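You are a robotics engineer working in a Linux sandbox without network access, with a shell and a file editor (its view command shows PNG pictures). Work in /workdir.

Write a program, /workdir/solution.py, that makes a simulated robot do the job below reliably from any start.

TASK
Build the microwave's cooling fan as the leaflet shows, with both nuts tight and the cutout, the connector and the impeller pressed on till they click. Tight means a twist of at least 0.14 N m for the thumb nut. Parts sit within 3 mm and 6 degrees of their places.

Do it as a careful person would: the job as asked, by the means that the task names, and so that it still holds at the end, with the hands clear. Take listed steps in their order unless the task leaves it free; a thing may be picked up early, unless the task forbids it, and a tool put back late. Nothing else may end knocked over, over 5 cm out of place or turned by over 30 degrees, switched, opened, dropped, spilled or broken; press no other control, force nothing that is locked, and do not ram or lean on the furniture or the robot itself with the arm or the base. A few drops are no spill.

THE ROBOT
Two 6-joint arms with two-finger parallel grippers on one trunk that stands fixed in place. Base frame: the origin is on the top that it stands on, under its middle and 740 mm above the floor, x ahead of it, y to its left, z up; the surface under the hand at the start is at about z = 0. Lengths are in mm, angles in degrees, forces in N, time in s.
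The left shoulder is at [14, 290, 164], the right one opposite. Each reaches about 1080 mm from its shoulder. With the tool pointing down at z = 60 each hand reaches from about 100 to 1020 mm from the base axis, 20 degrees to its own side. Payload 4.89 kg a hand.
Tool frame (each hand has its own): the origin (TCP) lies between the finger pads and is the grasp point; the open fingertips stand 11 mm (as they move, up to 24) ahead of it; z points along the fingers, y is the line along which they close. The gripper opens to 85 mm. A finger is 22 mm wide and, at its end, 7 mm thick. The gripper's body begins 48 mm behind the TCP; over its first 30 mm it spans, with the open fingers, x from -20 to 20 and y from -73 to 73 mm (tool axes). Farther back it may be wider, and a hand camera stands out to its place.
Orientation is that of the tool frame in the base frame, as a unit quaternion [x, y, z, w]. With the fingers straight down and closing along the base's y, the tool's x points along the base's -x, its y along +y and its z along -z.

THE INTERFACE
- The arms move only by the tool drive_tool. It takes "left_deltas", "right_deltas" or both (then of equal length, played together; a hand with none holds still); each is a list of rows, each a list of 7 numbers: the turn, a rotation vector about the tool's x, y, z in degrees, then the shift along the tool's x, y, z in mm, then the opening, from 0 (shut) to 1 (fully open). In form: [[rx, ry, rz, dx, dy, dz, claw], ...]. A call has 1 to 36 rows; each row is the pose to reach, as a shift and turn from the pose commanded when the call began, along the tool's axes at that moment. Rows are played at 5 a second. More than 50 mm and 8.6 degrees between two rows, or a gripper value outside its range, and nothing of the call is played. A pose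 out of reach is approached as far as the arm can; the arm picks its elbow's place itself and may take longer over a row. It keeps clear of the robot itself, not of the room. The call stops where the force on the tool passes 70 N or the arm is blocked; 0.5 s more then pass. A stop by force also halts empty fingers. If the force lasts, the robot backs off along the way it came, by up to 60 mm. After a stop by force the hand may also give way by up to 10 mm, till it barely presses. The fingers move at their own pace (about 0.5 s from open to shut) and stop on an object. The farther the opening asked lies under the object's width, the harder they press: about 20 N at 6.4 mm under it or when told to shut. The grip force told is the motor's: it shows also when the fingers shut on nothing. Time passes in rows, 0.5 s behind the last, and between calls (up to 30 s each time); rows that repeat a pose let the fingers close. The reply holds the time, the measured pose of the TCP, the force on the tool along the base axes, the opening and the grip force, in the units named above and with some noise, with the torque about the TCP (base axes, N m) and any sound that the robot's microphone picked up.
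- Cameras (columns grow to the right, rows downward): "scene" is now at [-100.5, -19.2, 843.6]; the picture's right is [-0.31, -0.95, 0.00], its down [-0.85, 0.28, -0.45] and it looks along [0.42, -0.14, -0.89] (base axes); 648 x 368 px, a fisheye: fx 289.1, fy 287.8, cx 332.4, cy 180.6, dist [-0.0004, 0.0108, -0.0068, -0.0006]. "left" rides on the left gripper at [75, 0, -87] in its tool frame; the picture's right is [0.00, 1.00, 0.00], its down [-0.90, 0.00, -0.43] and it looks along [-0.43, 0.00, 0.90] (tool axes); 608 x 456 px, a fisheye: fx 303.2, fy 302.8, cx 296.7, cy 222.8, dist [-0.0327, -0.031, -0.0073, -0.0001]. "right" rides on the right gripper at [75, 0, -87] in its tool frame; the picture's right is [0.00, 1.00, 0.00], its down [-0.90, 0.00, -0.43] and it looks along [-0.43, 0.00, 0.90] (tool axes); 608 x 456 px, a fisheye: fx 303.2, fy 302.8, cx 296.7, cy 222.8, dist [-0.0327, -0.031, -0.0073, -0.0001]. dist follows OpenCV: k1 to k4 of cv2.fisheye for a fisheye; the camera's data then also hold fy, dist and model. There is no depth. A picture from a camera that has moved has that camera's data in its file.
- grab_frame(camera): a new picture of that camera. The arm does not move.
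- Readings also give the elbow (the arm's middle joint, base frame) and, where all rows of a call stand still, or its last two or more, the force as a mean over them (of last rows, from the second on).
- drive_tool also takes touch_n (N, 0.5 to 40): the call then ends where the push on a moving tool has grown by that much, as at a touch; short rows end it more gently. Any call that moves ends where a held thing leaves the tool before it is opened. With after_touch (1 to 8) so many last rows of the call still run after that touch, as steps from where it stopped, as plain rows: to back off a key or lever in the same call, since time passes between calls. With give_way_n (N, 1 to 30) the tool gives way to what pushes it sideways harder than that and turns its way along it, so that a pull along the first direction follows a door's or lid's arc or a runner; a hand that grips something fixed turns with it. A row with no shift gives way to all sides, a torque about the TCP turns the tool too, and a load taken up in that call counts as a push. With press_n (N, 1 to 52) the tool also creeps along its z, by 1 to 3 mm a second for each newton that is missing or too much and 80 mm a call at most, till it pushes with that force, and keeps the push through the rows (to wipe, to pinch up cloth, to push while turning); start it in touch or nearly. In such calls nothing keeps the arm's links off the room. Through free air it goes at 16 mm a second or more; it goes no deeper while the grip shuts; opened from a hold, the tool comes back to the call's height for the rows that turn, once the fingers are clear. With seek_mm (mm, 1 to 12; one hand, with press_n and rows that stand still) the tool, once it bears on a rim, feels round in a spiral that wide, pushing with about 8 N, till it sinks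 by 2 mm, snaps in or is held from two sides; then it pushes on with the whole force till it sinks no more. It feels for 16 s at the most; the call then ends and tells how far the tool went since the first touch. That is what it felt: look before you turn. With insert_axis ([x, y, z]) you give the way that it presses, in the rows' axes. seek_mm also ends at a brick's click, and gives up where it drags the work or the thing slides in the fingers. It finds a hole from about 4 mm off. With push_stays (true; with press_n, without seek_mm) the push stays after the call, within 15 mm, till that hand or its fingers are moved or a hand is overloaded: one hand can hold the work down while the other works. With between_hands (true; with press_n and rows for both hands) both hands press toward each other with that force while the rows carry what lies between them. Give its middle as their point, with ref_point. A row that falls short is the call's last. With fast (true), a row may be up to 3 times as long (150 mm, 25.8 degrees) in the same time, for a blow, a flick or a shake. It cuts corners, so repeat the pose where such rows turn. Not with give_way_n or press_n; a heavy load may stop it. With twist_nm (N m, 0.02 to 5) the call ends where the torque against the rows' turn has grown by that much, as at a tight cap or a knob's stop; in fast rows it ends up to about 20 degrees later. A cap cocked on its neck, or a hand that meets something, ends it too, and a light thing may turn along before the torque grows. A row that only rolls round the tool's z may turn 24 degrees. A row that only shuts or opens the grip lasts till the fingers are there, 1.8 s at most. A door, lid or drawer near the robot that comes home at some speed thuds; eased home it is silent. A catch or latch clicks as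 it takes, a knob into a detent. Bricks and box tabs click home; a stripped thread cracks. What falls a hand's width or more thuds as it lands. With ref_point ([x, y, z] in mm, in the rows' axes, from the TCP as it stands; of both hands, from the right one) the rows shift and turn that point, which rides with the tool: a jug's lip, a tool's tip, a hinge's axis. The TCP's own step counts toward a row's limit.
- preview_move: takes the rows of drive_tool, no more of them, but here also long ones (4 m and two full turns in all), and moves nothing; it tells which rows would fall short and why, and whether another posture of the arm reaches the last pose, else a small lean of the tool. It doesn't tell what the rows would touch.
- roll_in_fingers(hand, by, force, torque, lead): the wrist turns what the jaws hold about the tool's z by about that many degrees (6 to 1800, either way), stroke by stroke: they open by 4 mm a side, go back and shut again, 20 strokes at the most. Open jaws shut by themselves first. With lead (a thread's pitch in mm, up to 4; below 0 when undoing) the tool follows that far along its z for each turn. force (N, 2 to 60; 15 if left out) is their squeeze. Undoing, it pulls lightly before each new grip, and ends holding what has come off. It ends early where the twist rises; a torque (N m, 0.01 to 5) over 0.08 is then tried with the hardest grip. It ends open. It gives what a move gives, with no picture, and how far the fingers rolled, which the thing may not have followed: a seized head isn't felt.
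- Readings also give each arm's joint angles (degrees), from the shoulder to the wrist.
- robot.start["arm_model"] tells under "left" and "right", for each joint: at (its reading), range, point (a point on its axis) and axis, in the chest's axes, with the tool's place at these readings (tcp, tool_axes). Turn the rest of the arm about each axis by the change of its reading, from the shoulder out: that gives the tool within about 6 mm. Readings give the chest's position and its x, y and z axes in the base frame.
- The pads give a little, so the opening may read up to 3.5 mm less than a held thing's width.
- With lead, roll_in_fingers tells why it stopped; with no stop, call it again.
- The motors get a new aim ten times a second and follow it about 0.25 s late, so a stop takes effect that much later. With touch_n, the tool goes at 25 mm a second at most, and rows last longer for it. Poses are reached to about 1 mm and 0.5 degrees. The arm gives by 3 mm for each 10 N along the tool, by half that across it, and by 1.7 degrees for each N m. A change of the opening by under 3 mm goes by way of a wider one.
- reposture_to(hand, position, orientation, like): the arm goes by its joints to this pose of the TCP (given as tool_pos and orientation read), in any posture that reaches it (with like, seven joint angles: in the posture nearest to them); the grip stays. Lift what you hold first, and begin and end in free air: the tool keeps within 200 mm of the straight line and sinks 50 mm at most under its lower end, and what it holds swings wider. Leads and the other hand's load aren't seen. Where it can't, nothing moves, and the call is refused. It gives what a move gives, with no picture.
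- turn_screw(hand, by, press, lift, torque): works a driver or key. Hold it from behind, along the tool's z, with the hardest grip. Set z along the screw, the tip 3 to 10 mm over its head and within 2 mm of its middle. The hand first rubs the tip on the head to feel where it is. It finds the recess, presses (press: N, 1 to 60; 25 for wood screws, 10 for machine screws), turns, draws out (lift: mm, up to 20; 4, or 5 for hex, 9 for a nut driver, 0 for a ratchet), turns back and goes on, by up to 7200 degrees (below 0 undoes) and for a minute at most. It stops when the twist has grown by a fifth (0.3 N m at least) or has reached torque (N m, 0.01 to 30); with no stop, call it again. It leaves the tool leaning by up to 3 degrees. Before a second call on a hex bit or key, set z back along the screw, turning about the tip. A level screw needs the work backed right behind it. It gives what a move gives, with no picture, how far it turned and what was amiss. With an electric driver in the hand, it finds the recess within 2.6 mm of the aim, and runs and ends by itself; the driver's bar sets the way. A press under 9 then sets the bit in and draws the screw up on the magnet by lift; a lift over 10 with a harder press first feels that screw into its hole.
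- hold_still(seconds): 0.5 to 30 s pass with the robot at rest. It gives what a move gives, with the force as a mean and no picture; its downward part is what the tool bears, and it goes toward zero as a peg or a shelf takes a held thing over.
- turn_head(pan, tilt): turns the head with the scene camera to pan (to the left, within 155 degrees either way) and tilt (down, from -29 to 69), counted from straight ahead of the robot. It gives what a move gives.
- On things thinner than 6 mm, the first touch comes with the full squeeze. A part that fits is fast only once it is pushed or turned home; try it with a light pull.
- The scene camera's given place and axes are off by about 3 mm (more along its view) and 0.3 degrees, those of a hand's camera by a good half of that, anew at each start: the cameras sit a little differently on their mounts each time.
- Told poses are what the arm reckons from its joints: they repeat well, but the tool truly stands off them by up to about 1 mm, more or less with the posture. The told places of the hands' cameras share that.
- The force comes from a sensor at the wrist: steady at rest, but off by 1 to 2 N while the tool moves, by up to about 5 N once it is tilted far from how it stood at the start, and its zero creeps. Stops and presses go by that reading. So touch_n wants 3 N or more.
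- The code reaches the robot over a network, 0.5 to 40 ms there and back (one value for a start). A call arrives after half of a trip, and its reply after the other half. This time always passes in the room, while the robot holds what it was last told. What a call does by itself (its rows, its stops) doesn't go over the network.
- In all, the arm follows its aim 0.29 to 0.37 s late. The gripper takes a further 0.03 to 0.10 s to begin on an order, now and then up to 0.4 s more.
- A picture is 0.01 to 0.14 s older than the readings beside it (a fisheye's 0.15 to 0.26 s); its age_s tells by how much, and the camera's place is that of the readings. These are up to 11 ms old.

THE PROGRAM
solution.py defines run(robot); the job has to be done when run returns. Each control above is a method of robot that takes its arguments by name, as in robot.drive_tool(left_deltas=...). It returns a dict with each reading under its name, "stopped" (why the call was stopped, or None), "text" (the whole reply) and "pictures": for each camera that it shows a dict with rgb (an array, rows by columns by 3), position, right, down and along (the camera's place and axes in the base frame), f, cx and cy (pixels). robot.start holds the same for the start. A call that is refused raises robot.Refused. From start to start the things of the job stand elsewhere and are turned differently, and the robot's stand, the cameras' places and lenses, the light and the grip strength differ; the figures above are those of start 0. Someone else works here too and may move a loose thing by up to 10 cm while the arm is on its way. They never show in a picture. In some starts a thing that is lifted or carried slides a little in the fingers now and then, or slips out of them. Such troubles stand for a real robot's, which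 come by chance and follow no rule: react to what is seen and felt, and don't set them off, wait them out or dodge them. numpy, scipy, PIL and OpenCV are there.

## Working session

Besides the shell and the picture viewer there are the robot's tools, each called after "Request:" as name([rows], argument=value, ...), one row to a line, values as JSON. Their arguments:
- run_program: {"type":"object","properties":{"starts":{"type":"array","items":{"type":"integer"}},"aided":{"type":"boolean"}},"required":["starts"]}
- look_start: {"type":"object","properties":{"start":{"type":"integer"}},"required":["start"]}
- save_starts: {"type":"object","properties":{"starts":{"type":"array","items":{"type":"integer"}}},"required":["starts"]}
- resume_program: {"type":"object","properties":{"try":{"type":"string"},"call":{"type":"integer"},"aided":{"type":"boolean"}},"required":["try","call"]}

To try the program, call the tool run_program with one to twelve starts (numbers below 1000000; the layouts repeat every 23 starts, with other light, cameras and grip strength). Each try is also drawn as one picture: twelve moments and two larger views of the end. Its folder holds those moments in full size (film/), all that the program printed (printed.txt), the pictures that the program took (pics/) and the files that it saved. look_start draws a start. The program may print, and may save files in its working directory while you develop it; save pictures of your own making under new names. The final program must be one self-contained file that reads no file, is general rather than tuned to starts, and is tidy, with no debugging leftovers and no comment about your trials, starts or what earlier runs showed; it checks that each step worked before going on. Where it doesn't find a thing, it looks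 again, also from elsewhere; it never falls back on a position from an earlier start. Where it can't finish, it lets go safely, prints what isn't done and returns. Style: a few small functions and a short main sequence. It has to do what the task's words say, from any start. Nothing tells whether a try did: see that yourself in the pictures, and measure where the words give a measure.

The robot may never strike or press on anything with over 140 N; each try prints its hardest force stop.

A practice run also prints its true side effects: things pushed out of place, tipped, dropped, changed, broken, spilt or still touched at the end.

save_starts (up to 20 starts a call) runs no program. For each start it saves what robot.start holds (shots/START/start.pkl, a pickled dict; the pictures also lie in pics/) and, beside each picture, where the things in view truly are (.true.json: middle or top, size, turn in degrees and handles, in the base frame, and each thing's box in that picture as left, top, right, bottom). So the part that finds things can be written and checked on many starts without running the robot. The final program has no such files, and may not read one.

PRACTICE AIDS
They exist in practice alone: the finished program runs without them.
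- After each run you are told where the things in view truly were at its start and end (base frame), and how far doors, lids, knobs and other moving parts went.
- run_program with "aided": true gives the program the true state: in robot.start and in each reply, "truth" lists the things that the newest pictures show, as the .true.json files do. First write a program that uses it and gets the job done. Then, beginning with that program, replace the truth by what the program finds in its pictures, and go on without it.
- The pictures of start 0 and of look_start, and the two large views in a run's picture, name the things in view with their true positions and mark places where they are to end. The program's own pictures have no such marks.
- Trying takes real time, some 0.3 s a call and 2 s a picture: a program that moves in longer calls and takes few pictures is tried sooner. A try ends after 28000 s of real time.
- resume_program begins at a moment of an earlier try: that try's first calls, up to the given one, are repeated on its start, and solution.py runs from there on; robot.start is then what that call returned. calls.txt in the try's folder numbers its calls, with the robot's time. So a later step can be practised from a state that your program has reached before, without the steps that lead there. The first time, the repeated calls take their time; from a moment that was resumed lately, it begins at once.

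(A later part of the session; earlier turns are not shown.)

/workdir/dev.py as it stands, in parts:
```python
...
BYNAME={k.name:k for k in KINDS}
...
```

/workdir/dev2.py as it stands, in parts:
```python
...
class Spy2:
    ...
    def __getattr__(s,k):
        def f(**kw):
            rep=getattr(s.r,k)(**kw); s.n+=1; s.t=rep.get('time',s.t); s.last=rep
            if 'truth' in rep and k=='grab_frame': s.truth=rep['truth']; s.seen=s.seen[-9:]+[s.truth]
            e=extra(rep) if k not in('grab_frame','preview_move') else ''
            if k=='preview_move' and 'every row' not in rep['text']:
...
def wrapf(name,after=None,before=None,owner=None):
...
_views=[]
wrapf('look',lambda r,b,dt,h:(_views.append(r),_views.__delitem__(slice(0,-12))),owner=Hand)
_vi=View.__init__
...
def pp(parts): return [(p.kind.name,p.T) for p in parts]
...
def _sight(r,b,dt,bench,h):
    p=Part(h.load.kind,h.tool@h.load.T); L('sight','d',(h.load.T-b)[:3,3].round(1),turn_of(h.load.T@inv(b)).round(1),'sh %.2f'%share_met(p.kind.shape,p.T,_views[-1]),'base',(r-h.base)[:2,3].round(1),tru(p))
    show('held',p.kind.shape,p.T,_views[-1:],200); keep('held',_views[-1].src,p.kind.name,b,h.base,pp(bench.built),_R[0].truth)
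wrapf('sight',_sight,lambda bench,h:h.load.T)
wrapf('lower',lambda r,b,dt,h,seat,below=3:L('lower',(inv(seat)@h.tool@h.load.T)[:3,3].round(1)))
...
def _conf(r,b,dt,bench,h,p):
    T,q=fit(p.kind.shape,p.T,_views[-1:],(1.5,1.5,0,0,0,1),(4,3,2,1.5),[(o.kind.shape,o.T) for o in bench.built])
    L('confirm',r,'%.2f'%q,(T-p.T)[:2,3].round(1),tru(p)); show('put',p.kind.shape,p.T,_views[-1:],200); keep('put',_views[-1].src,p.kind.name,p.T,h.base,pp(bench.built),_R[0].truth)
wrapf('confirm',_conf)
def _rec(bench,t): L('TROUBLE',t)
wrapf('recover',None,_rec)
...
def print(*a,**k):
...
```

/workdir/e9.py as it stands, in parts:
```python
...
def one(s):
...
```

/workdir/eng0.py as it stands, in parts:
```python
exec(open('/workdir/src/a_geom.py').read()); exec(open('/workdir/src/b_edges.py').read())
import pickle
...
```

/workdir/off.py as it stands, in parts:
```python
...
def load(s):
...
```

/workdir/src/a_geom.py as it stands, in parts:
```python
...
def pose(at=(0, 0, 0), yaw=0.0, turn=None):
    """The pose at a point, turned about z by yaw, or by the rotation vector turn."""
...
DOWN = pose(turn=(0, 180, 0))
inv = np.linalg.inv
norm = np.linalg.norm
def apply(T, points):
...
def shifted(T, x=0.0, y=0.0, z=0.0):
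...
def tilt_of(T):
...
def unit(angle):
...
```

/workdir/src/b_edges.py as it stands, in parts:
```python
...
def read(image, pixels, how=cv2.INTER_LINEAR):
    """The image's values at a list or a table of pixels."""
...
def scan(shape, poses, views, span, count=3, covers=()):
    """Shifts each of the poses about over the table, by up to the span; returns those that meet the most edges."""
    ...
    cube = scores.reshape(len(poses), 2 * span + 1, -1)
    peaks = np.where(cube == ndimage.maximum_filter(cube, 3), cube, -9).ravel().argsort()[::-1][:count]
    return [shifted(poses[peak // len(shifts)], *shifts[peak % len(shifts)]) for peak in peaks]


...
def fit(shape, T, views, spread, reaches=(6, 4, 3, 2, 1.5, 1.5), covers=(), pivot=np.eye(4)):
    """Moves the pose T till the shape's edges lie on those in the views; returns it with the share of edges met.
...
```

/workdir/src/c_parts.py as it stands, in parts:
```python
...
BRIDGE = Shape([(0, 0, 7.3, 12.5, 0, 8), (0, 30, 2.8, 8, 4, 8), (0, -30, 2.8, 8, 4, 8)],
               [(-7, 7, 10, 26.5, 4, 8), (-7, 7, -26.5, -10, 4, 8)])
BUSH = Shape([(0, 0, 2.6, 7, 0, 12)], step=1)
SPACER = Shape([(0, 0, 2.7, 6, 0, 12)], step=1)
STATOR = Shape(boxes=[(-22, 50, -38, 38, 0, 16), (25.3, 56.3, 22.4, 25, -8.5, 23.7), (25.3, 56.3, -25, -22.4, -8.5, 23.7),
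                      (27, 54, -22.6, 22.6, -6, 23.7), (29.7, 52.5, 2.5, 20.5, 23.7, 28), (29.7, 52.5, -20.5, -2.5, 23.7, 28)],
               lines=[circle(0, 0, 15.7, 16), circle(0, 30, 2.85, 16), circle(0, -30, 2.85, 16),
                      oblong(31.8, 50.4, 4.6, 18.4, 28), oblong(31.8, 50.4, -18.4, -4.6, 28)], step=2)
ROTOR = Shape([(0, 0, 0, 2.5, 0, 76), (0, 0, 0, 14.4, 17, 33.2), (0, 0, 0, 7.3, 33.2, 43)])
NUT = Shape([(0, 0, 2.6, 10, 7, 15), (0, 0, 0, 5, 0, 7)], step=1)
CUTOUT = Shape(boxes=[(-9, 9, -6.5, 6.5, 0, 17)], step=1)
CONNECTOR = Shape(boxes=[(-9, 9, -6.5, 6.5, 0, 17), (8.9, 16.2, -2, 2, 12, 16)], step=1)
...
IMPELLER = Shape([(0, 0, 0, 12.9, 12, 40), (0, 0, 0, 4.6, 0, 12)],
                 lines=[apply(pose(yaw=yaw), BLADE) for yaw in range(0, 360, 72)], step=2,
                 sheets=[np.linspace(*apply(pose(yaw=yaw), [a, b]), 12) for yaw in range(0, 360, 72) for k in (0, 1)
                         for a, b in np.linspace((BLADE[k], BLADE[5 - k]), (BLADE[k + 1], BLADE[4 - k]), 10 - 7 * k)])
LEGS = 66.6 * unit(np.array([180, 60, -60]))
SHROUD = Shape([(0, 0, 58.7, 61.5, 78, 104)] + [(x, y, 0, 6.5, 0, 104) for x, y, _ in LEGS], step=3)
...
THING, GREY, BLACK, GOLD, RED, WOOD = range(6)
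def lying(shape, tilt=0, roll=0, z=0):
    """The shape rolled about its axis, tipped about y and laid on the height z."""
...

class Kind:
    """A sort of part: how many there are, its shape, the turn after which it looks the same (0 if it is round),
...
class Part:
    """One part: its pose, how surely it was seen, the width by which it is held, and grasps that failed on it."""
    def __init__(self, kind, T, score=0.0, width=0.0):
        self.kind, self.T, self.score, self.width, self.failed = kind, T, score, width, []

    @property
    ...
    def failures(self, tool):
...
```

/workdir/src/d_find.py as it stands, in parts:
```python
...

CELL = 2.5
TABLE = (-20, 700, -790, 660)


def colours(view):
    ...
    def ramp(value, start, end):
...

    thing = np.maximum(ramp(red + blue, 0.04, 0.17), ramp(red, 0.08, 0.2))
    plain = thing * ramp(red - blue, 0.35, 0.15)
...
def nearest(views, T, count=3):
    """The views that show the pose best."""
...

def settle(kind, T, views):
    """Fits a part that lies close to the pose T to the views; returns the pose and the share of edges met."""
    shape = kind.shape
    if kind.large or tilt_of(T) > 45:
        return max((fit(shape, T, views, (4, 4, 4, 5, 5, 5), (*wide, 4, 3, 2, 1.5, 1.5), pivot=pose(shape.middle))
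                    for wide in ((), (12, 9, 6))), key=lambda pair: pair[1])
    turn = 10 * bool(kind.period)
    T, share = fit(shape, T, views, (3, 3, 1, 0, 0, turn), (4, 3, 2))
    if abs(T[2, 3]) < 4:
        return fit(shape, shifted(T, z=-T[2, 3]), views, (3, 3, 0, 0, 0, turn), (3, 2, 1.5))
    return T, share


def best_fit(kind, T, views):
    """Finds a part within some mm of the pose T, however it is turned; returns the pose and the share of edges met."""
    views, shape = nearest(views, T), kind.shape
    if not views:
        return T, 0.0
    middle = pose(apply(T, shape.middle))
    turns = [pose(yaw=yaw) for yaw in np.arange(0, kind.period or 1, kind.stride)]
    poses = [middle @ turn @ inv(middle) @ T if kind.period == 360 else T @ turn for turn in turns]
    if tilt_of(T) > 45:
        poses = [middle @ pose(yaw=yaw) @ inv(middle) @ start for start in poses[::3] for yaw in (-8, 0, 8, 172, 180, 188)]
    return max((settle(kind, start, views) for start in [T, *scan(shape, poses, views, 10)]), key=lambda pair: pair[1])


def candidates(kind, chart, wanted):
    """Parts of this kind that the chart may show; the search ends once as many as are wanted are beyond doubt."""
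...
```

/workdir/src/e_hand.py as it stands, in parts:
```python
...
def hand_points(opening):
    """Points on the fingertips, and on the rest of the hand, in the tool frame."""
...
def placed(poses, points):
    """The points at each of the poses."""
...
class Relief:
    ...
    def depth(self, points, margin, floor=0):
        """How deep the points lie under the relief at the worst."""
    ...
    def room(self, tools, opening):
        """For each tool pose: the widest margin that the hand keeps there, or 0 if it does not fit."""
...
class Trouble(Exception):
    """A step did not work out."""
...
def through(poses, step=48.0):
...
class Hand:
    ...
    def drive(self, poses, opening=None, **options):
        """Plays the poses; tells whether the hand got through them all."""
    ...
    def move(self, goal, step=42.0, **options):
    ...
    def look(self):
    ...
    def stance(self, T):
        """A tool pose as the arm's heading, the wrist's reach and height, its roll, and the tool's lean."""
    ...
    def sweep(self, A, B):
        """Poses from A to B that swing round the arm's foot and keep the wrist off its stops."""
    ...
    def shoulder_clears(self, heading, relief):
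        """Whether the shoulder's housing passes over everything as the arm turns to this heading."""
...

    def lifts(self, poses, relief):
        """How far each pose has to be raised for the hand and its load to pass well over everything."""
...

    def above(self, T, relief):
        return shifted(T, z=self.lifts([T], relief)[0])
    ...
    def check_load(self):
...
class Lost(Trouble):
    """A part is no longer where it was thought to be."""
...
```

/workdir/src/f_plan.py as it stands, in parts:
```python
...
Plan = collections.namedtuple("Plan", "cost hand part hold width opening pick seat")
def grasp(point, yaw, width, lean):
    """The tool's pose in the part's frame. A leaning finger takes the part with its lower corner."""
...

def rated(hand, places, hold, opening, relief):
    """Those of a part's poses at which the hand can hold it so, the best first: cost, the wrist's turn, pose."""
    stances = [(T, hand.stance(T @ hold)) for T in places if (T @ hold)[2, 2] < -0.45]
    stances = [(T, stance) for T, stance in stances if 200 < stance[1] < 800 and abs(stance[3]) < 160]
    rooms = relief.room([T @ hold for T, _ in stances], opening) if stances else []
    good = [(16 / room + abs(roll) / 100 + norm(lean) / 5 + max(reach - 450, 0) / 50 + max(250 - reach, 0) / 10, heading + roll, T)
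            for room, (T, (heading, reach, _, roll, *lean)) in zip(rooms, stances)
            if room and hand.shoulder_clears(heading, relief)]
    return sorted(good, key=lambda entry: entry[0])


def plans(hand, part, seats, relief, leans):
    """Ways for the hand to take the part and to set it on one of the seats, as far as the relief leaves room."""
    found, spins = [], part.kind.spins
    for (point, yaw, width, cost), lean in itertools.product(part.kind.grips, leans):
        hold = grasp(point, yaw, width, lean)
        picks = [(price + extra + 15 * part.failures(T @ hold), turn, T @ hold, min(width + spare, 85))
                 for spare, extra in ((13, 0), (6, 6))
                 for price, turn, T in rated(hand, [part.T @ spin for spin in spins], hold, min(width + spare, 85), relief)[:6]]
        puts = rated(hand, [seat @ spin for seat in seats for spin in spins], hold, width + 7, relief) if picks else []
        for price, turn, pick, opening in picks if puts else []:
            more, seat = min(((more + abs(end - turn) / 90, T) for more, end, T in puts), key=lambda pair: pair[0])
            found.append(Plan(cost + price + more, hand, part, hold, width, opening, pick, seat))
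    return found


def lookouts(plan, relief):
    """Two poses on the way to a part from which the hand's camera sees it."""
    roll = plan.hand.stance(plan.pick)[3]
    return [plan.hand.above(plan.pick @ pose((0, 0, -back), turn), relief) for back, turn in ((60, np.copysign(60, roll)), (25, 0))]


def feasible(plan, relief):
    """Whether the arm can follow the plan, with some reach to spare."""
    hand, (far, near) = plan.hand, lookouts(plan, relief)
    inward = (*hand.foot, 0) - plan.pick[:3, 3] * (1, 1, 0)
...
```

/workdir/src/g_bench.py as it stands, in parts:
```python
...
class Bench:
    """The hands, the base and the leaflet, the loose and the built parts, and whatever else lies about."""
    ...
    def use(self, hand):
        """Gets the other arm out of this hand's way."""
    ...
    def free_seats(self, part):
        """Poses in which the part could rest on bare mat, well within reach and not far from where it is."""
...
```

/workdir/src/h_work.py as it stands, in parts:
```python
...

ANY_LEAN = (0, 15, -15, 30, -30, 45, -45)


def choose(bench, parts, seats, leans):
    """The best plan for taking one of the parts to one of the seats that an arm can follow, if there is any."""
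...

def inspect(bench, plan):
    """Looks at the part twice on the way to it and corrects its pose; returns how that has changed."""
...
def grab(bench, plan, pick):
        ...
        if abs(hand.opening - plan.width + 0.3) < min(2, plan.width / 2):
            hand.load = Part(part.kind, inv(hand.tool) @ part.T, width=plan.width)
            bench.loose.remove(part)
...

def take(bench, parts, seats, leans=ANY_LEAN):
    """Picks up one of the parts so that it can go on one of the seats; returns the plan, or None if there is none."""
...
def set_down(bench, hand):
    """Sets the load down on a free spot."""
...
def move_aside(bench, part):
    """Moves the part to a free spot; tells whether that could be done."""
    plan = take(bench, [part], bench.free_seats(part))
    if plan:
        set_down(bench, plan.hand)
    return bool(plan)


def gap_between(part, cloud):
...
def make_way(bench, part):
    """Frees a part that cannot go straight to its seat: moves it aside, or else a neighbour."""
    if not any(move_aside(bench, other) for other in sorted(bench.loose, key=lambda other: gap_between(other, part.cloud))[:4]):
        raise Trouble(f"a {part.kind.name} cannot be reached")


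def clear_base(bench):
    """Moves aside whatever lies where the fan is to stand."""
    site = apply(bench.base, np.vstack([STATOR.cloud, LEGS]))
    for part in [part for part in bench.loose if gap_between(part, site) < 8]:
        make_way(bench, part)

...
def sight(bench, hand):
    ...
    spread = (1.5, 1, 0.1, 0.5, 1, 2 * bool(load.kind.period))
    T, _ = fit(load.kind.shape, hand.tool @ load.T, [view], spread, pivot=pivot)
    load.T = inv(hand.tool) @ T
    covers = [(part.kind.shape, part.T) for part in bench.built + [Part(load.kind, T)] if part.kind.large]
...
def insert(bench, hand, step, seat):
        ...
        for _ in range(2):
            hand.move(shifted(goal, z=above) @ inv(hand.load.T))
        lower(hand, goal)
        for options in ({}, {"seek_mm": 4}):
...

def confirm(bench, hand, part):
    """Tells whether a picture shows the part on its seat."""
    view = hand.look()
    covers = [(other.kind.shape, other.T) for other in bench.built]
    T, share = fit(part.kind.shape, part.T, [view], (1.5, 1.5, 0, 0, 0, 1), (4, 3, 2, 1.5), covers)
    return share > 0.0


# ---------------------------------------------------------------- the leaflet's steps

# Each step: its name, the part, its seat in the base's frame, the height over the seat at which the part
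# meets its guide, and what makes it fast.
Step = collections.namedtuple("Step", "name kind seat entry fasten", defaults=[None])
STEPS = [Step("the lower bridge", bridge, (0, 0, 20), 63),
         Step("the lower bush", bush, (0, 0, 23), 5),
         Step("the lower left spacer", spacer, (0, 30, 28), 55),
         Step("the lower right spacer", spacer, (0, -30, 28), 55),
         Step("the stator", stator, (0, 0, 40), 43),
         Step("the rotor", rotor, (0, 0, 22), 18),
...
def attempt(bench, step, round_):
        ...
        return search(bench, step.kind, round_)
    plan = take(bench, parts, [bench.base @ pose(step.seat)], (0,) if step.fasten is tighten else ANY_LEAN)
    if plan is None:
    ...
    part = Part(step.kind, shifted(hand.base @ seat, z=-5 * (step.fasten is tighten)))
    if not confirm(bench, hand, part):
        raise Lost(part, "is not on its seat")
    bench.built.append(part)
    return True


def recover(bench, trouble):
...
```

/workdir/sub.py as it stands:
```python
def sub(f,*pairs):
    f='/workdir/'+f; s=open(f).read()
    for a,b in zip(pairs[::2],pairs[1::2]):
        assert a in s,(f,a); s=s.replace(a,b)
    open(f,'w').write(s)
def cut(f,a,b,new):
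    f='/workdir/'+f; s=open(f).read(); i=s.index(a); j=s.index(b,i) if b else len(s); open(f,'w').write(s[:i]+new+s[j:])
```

```bash
cd /workdir && python3 - <<'E'
from sub import *
sub('src/d_find.py',"thing = np.maximum(ramp(red + blue, 0.04, 0.17), ramp(red, 0.08, 0.2))",
"thing = np.max([ramp(red + blue, 0.04, 0.17), ramp(red, 0.08, 0.2), ramp(red, 0.03, 0.1) * ramp(light, 0.25, 0.45)], 0)")
cut('src/d_find.py','def settle(','def candidates(','''def settle(kind, T, views):
    """Fits a part that lies close to the pose T to the views; returns the pose and the share of edges met."""
    shape = kind.shape
    if kind.large or tilt_of(T) > 45:
        return max((fit(shape, T, views, (4, 4, 4, 5, 5, 5), (*wide, 4, 3, 2, 1.5, 1.5), pivot=pose(shape.middle))
                    for wide in ((), (12, 9, 6))), key=lambda pair: pair[1])
    T, share = fit(shape, T, views, (3, 3, 0, 0, 0, 10 * bool(kind.period)), (4, 3, 2, 1.5))
    return T, share - 0.003 * T[2, 3]


def best_fit(kind, T, views):
    """Finds a part within some mm of the pose T, however it is turned; returns the pose and the share of edges met."""
    views, shape = nearest(views, T), kind.shape
    if not views:
        return T, 0.0
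    middle = pose(apply(T, shape.middle))
    turns = [pose(yaw=yaw) for yaw in np.arange(0, kind.period or 1, kind.stride)]
    poses = [middle @ turn @ inv(middle) @ T if kind.period == 360 else T @ turn for turn in turns]
    if tilt_of(T) > 45:
        poses = [middle @ pose(yaw=yaw) @ inv(middle) @ start for start in poses[::3] for yaw in (-8, 0, 8, 172, 180, 188)]
    elif not kind.large:
        poses = [shifted(start, z=level - T[2, 3]) for start in poses for level in LEVELS]
    return max((settle(kind, start, views) for start in [T, *scan(shape, poses, views, 10)]), key=lambda pair: pair[1])


''')
sub('src/d_find.py',"CELL = 2.5\n","CELL = 2.5\nLEVELS = (0, 10, 20)  # the heights of the mat, of the wooden rests and of the base\n")
sub('src/b_edges.py',"cube == ndimage.maximum_filter(cube, 3)","cube == ndimage.maximum_filter(cube, (1, 3, 3))")
cut('src/c_parts.py','class Kind:','KINDS =','''# A way to take a part: the point that the fingertips reach down to, the tool's yaw, the width between the pads,
# and a cost. A rough grip, which only serves to move the part, also has the width that the open fingers pass.
Grip = collections.namedtuple("Grip", "point yaw width cost rough", defaults=[0, 0])


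class Kind:
    """A sort of part: how many there are, its shape, the turn after which it looks the same (0 if it is round),
    the weights of its colours, its grips, how far the tool may lean to fit it, the ways it may lie
    (tilt, roll, height), and its red spots."""

    def __init__(self, name, count, shape, period, colours, grips, lean, rests=((0, 0, 0),), red=()):
        self.name, self.count, self.shape, self.period, self.colours = name, count, shape, period, colours
        self.grips, self.lean, self.red = grips, lean, np.reshape(red, (-1, 3))
        self.rests = [lying(shape, *rest) for rest in rests]
        self.spins = [pose(yaw=yaw) for yaw in range(0, 360, period or 15)]
        self.large, self.stride = shape.size > 90, min(600 / shape.size, 15)


def askew(point, yaw, width, off, span):
    return [Grip(point, yaw + turn, width, abs(turn) / 4, span) for turn in (off, -off)]


bridge = Kind("bearing bridge", 2, BRIDGE, 180, {GREY: 1, BLACK: 0.6},
              [Grip((0, 0, 1.8), 90, 25), *askew((0, 0, 1.8), 90, 25, 22, 28), *askew((0, 0, 1.8), 90, 25, 45, 44)], 15)
bush = Kind("bronze bush", 2, BUSH, 0, {THING: 0.6, GOLD: 0.7, RED: -0.3}, [Grip((0, 0, 6.5), 0, 14)], 30)
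spacer = Kind("nylon spacer", 4, SPACER, 0, {GREY: 1, GOLD: -1}, [Grip((0, 0, 3), 0, 12)], 45)
stator = Kind("stator", 1, STATOR, 360, {THING: 0.7, GOLD: -1, WOOD: -0.3},
              [Grip((18, 0, z), yaw, 76, z - 3) for yaw in (0, 180) for z in (3, 8)]
              + [Grip((16, 0, 7), yaw, 76, 10, 76) for yaw in (90, -90)], 0,
              [(-10, 0, 0), (0, 0, 10)], [(x, y, 26) for x in (31, 41, 51) for y in (4, 19)])
rotor = Kind("rotor", 1, ROTOR, 0, {GREY: 1, BLACK: 0.5}, [Grip((0, 0, 35.5), 0, 14.6), Grip((0, 0, 46), 0, 5, 6)], 45,
             [(0, 0, 0), (0, 0, 10), (90, 0, 0)])
nut = Kind("thumb nut", 2, NUT, 0, {THING: 0.7, GOLD: 0.4, RED: -1, BLACK: -0.5, WOOD: -0.4}, [Grip((0, 0, 8.5), 0, 20)], 0)
connector = Kind("motor connector", 1, CONNECTOR, 360, {BLACK: 1.1, GREY: 0.8},
                 [grip for yaw in (0, 180) for grip in (Grip((0, 0, 7), yaw, 13), *askew((0, 0, 7), yaw, 13, 25, 20))], 15)
cutout = Kind("thermal cutout", 1, CUTOUT, 180, {THING: 0.4, RED: 1},
              [Grip((0, 0, 7), 90, 18), Grip((0, 0, 7), 0, 13, 5), *askew((0, 0, 7), 0, 13, 30, 21)], 15)
impeller = Kind("impeller", 1, IMPELLER, 72, {GOLD: 1}, [Grip((0, 0, 31), yaw, 26) for yaw in (0, 24, 48)], 15,
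                [(0, 0, 0), (0, 0, 10)])
shroud = Kind("fan shroud", 1, SHROUD, 120, {BLACK: 1.2, GREY: 0.4},
              [Grip(60.1 * unit(angle) + (0, 0, 95.5), angle + yaw, 2.5, abs(angle) / 10)
               for angle in (0, 15, -15, 30, -30) for yaw in (90, -90)], 15, [(0, 0, 0), (78, 0, 0), (78, 60, 0)])
''')
sub('src/c_parts.py','''        self.kind, self.T, self.score, self.width, self.failed = kind, T, score, width, []
''','''        self.kind, self.T, self.score, self.width = kind, T, score, width
        self.failed, self.moved = [], False
''')
cut('src/e_hand.py','    def lifts(','    def above(','''    def lifts(self, poses, relief, floor=20):
        """How far each pose has to be raised for the hand and its load to pass well over everything."""
        points = [*hand_points(round(self.aim)), *hand_points(round(self.opening))] + ([self.load.cloud] if self.load else [])
        return (relief.depth(placed(poses, np.vstack(points)), 14, floor) + 18).clip(0)

    def route(self, start, goal, relief):
        """Poses that rise from the start, swing over the goal and sink to it. An empty hand goes high on a long way."""
        path = self.sweep(start, goal)
        floor = 105 if norm(goal[:2, 3] - start[:2, 3]) > 80 and not self.load else 20
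        lifts = ndimage.maximum_filter1d(self.lifts(path, relief, floor), 3)
        return through([start] + [shifted(T, z=lift) for T, lift in zip(path, lifts)] + [goal])

    def travel(self, goal, relief):
        """Goes over everything to the goal; the fingers change their opening only once they are clear."""
        aim = self.aim
        if not self.load and abs(aim - self.opening) > 4:
            self.move(self.above(self.tool, relief), opening=self.opening)
        self.aim = aim
        arrived = self.drive(self.route(self.tool, goal, relief))
        self.check_load()
        if not arrived:
            raise Trouble(f"the {self.name} arm did not get through")

''')
cut('src/f_plan.py','def rated(','def lookouts(','''def rated(hand, places, hold, opening, relief):
    """Those of a part's poses at which the hand can hold it so, the best first: cost, the wrist's turn, pose."""
    stances = [(T, hand.stance(T @ hold)) for T in places
               if (T @ hold)[2, 2] < -0.45 and norm((T @ hold)[:2, 3] - hand.foot * (1, -1)) > 320]
    stances = [(T, stance) for T, stance in stances if 200 < stance[1] < 800 and abs(stance[3]) < 160]
    rooms = relief.room([T @ hold for T, _ in stances], opening) if stances else []
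    good = [(16 / room + abs(roll) / 100 + norm(lean) / 5 + max(reach - 450, 0) / 50 + max(250 - reach, 0) / 10, heading + roll, T)
            for room, (T, (heading, reach, _, roll, *lean)) in zip(rooms, stances)
            if room and hand.shoulder_clears(heading, relief)]
    return sorted(good, key=lambda entry: entry[0])


def plans(hand, part, seats, relief, exact):
    """Ways for the hand to take the part and to set it on one of the seats, as far as the relief leaves room."""
    found, kind = [], part.kind
    for (point, yaw, width, cost, rough), lean in itertools.product(kind.grips, (0, 15, -15, 30, -30, 45, -45)):
        if exact and (rough or abs(lean) > kind.lean):
            continue
        hold, places = grasp(point, yaw, width, lean), [part.T @ spin for spin in kind.spins]
        openings = [min((rough or width) + spare, 85) for spare in (13, 6)]
        picks = [(price + extra + 15 * part.failures(T @ hold), turn, T @ hold, opening)
                 for opening, extra in zip(openings, (0, 6)) for price, turn, T in rated(hand, places, hold, opening, relief)]
        puts = rated(hand, [seat @ spin for seat in seats for spin in kind.spins], hold, width + 7, relief) if picks else []
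        for price, turn, pick, opening in picks if puts else []:
            more, seat = min(((more + abs(end - turn) / 90, T) for more, end, T in puts), key=lambda pair: pair[0])
            found.append(Plan(cost + price + more, hand, part, hold, width, opening, pick, seat))
    return found


def alike(a, b):
    turn = inv(a.pick) @ b.pick
    return a.hand is b.hand and a.part is b.part and turn[2, 2] > 0.985 and turn[0, 0] > 0.7


''')
sub('src/h_work.py','ANY_LEAN = (0, 15, -15, 30, -30, 45, -45)\n\n\n','\n')
cut('src/h_work.py','def choose(','def inspect(','''def choose(bench, parts, seats, exact):
    """The best plan for taking one of the parts to one of the seats that an arm can follow, if there is any."""
    relief, refused = bench.relief(), []
    for clutter in (True, False):
        options = [plan for part in parts for room in [bench.relief(part, clutter, seats[0])]
                   for hand in bench.hands for plan in plans(hand, part, seats, room, exact)]
        for plan in sorted(options, key=lambda plan: plan.cost):
            if len(refused) < 20 and not any(alike(plan, other) for other in refused):
                bench.use(plan.hand).aim = plan.opening
                if feasible(plan, relief):
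                    return plan
                refused.append(plan)
    return None


''')
sub('src/h_work.py',"hand.load = Part(part.kind, inv(hand.tool) @ part.T, width=plan.width)","hand.load = Part(part.kind, inv(hand.tool) @ pick @ inv(plan.hold), width=plan.width)",
"def take(bench, parts, seats, leans=ANY_LEAN):","def take(bench, parts, seats, exact):","choose(bench, parts, seats, leans)","choose(bench, parts, seats, exact)",
"take(bench, [part], bench.free_seats(part))","take(bench, [part], bench.free_seats(part), exact=False)",
"[bench.base @ pose(step.seat)], (0,) if step.fasten is tighten else ANY_LEAN)","[bench.base @ pose(step.seat)], exact=True)",
'''        set_down(bench, plan.hand)
    return''','''        set_down(bench, plan.hand)
        bench.loose[-1].moved = True
    return''',
'''    if not any(move_aside(bench, other) for other in sorted(bench.loose, key=lambda other: gap_between(other, part.cloud))[:4]):
        raise Trouble(f"a {part.kind.name} cannot be reached")
''','''    near = [other for other in bench.loose if not other.moved and gap_between(other, part.cloud) < 50]
    if not any(move_aside(bench, other) for other in sorted(near, key=lambda other: norm(other.middle - part.middle))):
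        bench.loose.remove(part)
        raise Lost(part, "cannot be reached")
''','''    site = apply(bench.base, np.vstack([STATOR.cloud, LEGS]))
    for part in [part for part in bench.loose if gap_between(part, site) < 8]:
''','''    for part in [part for part in bench.loose if gap_between(part, apply(bench.base, STATOR.cloud)) < 16]:
''','''    T, _ = fit(load.kind.shape, hand.tool @ load.T, [view], spread, pivot=pivot)
''','''    T, share = fit(load.kind.shape, hand.tool @ load.T, [view], spread, pivot=pivot)
    if share < 0.3:
        raise Trouble(f"a {load.kind.name} has slid in the fingers")
''','''            hand.move(shifted(goal, z=above) @ inv(hand.load.T))
''','''            hand.move(shifted(goal, z=above) @ inv(hand.load.T), touch_n=8)
''')
cut('src/h_work.py','def confirm(','# -----','''def confirm(bench, hand, part):
    """Tells whether a picture shows the part on its seat; if not, the hand looks from two more sides."""
    covers = [(other.kind.shape, other.T) for other in bench.built if other is not part]
    for roll in (None, 50, -50):
        if roll:
            hand.aim = 85
            T = pose(part.middle + (0, 0, 40), hand.stance(hand.tool)[0] + roll) @ DOWN
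            hand.travel(hand.above(T, bench.relief()), bench.relief())
        if fit(part.kind.shape, part.T, [hand.look()], (1.5, 1.5, 0, 0, 0, 1), (4, 3, 2, 1.5), covers)[1] > 0.46:
            return True
    return False


''')
sub('src/h_work.py','''    if not confirm(bench, hand, part):
        raise Lost(part, "is not on its seat")
    bench.built.append(part)
''','''    bench.built.append(part)
    if not confirm(bench, hand, part):
        raise Lost(bench.built.pop(), "is not on its seat")
''')
sub('dev2.py',"[(o.kind.shape,o.T) for o in bench.built])","[(o.kind.shape,o.T) for o in bench.built[:-1]])","h.base,pp(bench.built),_R[0].truth)\nwrapf('confirm'","h.base,pp(bench.built[:-1]),_R[0].truth)\nwrapf('confirm'",
"def _rec(","wrapf('feasible',lambda r,b,dt,p,rel:print(int(r),p.hand.name[0],p.part.kind.name.split()[-1],p.pick[:3,3].round(),p.hand.stance(p.pick).round(),'' if r else re.sub(r'(\\d+, )+','',extra(_R[0].last))[24:110],file=_pv))\n_pv=open('pv.txt','w',buffering=1); _T0=time.time(); cv2.setNumThreads(1)\ndef _rec(",
"            rep=getattr(s.r,k)(**kw);","            if time.time()-_T0>3500: raise SystemExit\n            rep=getattr(s.r,k)(**kw);",
"(_views.append(r),_views.__delitem__(slice(0,-12)))","(_views.append(r),_views.__delitem__(slice(0,-4)))")
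sub('dev2.py',"if time.time()-_T0>3500: raise SystemExit","if s.t>1500: raise RuntimeError('too long')")
E
cat > e12.py <<'E'
exec(open('/workdir/e9.py').read().split("if __name__")[0])
st=pickle.load(open('shots/0/start.pkl','rb'))
class R: start=st
for s in sys.argv[1:]:
    if os.path.exists(f'ds/b{s}.pkl'): x=pickle.load(open(f'ds/b{s}.pkl','rb'))
    else:
        b,tr=one(s); x=(b.base,b.leaflet,b.covered,b.fixed,b.clutter,[(p.kind.name,p.T) for p in b.loose]); pickle.dump(x,open(f'ds/b{s}.pkl','wb'))
    b=Bench(R); b.base,b.leaflet,b.covered,b.fixed,b.clutter=x[:5]; b.loose=[Part(BYNAME[n],T) for n,T in x[5]]; o=f'{s}:'
    Bench.use=lambda s,h:h; feasible=lambda p,r:True
    for step in STEPS:
        parts=[p for p in b.loose if p.kind is step.kind]
        if not parts: continue
        for p in b.loose:
            if step is STEPS[0] and gap_between(p,apply(b.base,STATOR.cloud))<16: o+=f' CLEAR {p.kind.name}'
        p=choose(b,parts,[b.base@pose(step.seat)],True); tag=''
        if not p:
            tag='ASIDE'; p=next(filter(None,(choose(b,[q],b.free_seats(q),False) for q in parts)),None)
        if not p: o+=f' NONE {step.name}{parts[0].middle.round()}'; b.loose.remove(parts[0])
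        else:
            b.loose.remove(p.part); tl=lambda T:tilt_of(T@DOWN)
            if tag or p.cost>22 or tl(p.seat@p.hold)>20: o+=f' |{tag} {step.kind.name.split()[-1]}({p.pick[0,3]:.0f},{p.pick[1,3]:.0f}) c{p.cost:.0f} t{tl(p.pick):.0f}/{tl(p.seat@p.hold):.0f}'
        b.built.append(Part(step.kind,b.base@pose(step.seat)))
    print(o,flush=True)
E
export OMP_NUM_THREADS=1 OPENBLAS_NUM_THREADS=1; (python3 e12.py 0 1 2 3 4 5) | cut -c1-330 & python3 e12.py 6 7 8 9 10 11 | cut -c1-330; wait
```

```text
6 16  | low 1.40 rej [('bush', [213.0, -68.0], 1.18), ('connector', [405.0, -778.0], 0.88)] 20s 268 MB
6:
7 16  | low 1.35 rej [('bush', [259.0, -279.0], 1.25), ('spacer', [158.0, -775.0], 1.15)] 20s 268 MB
7: |ASIDE stator(234,399) c16 t26/25 | spacer(187,433) c22 t30/30 | spacer(556,148) c33 t45/45
8 16  | low 1.27 rej [('nut', [165.0, 19.0], 1.21), ('bush', [89.0, -313.0], 1.1)] 50s 272 MB
8: |ASIDE nut(85,-308) c23 t45/45
9 16  | low 1.40 rej [('bush', [44.0, -240.0], 1.26), ('bridge', [11.0, 585.0], 0.83)] 21s 272 MB
9: |ASIDE stator(129,195) c11 t6/5 | spacer(152,325) c26 t30/30 |ASIDE nut(44,-232) c15 t15/15
10 16  | low 1.29 rej [('bush', [151.0, -230.0], 1.28), ('bush', [250.0, -190.0], 1.27)] 25s 272 MB
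10: | rotor(263,338) c29 t46/45 |ASIDE nut(155,-222) c11 t15/15
11 16  | low 1.20 rej [('bush', [140.0, -187.0], 1.3), ('bush', [174.0, -324.0], 1.24)] 54s 272 MB
11: CLEAR impeller |ASIDE bush(225,316) c14 t15/15 | spacer(94,290) c22 t30/30 NONE the upper right spacer[409. -87.   6.] | bush(137,296) c21 t30/30 |ASIDE nut(176,-318) c18 t30/30 |ASIDE cutout(50,-292) c25 t45/45
0 16  | low 1.36 rej [('bush', [192.0, -267.0], 1.2), ('bush', [299.0, -210.0], 1.16)] 21s 261 MB
0: |ASIDE bush(189,249) c11 t15/15 |ASIDE stator(333,56) c19 t3/18 |ASIDE nut(196,-259) c12 t15/15
1 16  | low 1.36 rej [('bush', [153.0, -265.0], 1.28), ('bush', [438.0, -85.0], 1.19)] 42s 274 MB
1: |ASIDE bridge(130,299) c31 t45/45 |ASIDE nut(157,-258) c14 t15/15 |ASIDE impeller(231,-438) c17 t30/30
2 16  | low 1.35 rej [('bush', [254.0, -107.0], 1.21), ('rotor', [580.0, -20.0], 1.03)] 36s 274 MB
2: |ASIDE stator(295,414) c19 t5/5 |ASIDE bridge(101,299) c30 t45/45 | shroud(162,-222) c23 t63/15
3 16  | low 1.17 rej [('bush', [276.0, -268.0], 1.21), ('nut', [534.0, 268.0], 1.08)] 35s 281 MB
3: | bridge(184,242) c29 t15/15 |ASIDE bridge(113,278) c19 t30/30 |ASIDE nut(80,-300) c23 t45/45 |ASIDE cutout(150,-303) c23 t45/45
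4 16  | low 1.35 rej [('bush', [197.0, -292.0], 1.26), ('nut', [144.0, 291.0], 1.15)] 59s 281 MB
4: CLEAR impeller |ASIDE bridge(273,184) c24 t15/15 |ASIDE bridge(172,351) c21 t30/30 | bush(146,292) c20 t30/30 |ASIDE nut(199,-285) c14 t15/15
5 16  | low 1.39 rej [('bush', [265.0, -413.0], 1.2), ('bridge', [233.0, 44.0], 1.08)] 22s 281 MB
5: |ASIDE bridge(70,280) c24 t45/45 |ASIDE nut(270,-409) c12 t15/15 |ASIDE nut(102,-188) c10 t15/15 |ASIDE cutout(132,-307) c26 t30/30
```

```bash
cd /workdir && ls && wc -l src/*.py
```

```text
__pycache__
base0.py
cov.py
cv.py
dev.py
dev2.py
ds
e1.py
e10.py
e11.py
e12.py
e2.py
e3.py
e4.py
e5.py
e6.py
e7.py
e8.py
e9.py
eng0.py
lg.sh
m1.pkl
m1.py
m1b.pkl
m2.py
m3.py
mk.sh
off.py
old
pf.py
pics
prep.py
runs
shots
sm.py
solution.py
src
st
start0
sub.py
sv
t1.py
t2.py
t3.py
t4.py
t5.py
tab.py
tab2.py
v
v1.py
   56 src/a_geom.py
  232 src/b_edges.py
  107 src/c_parts.py
  207 src/d_find.py
  212 src/e_hand.py
   60 src/f_plan.py
  107 src/g_bench.py
  306 src/h_work.py
 1287 total
```

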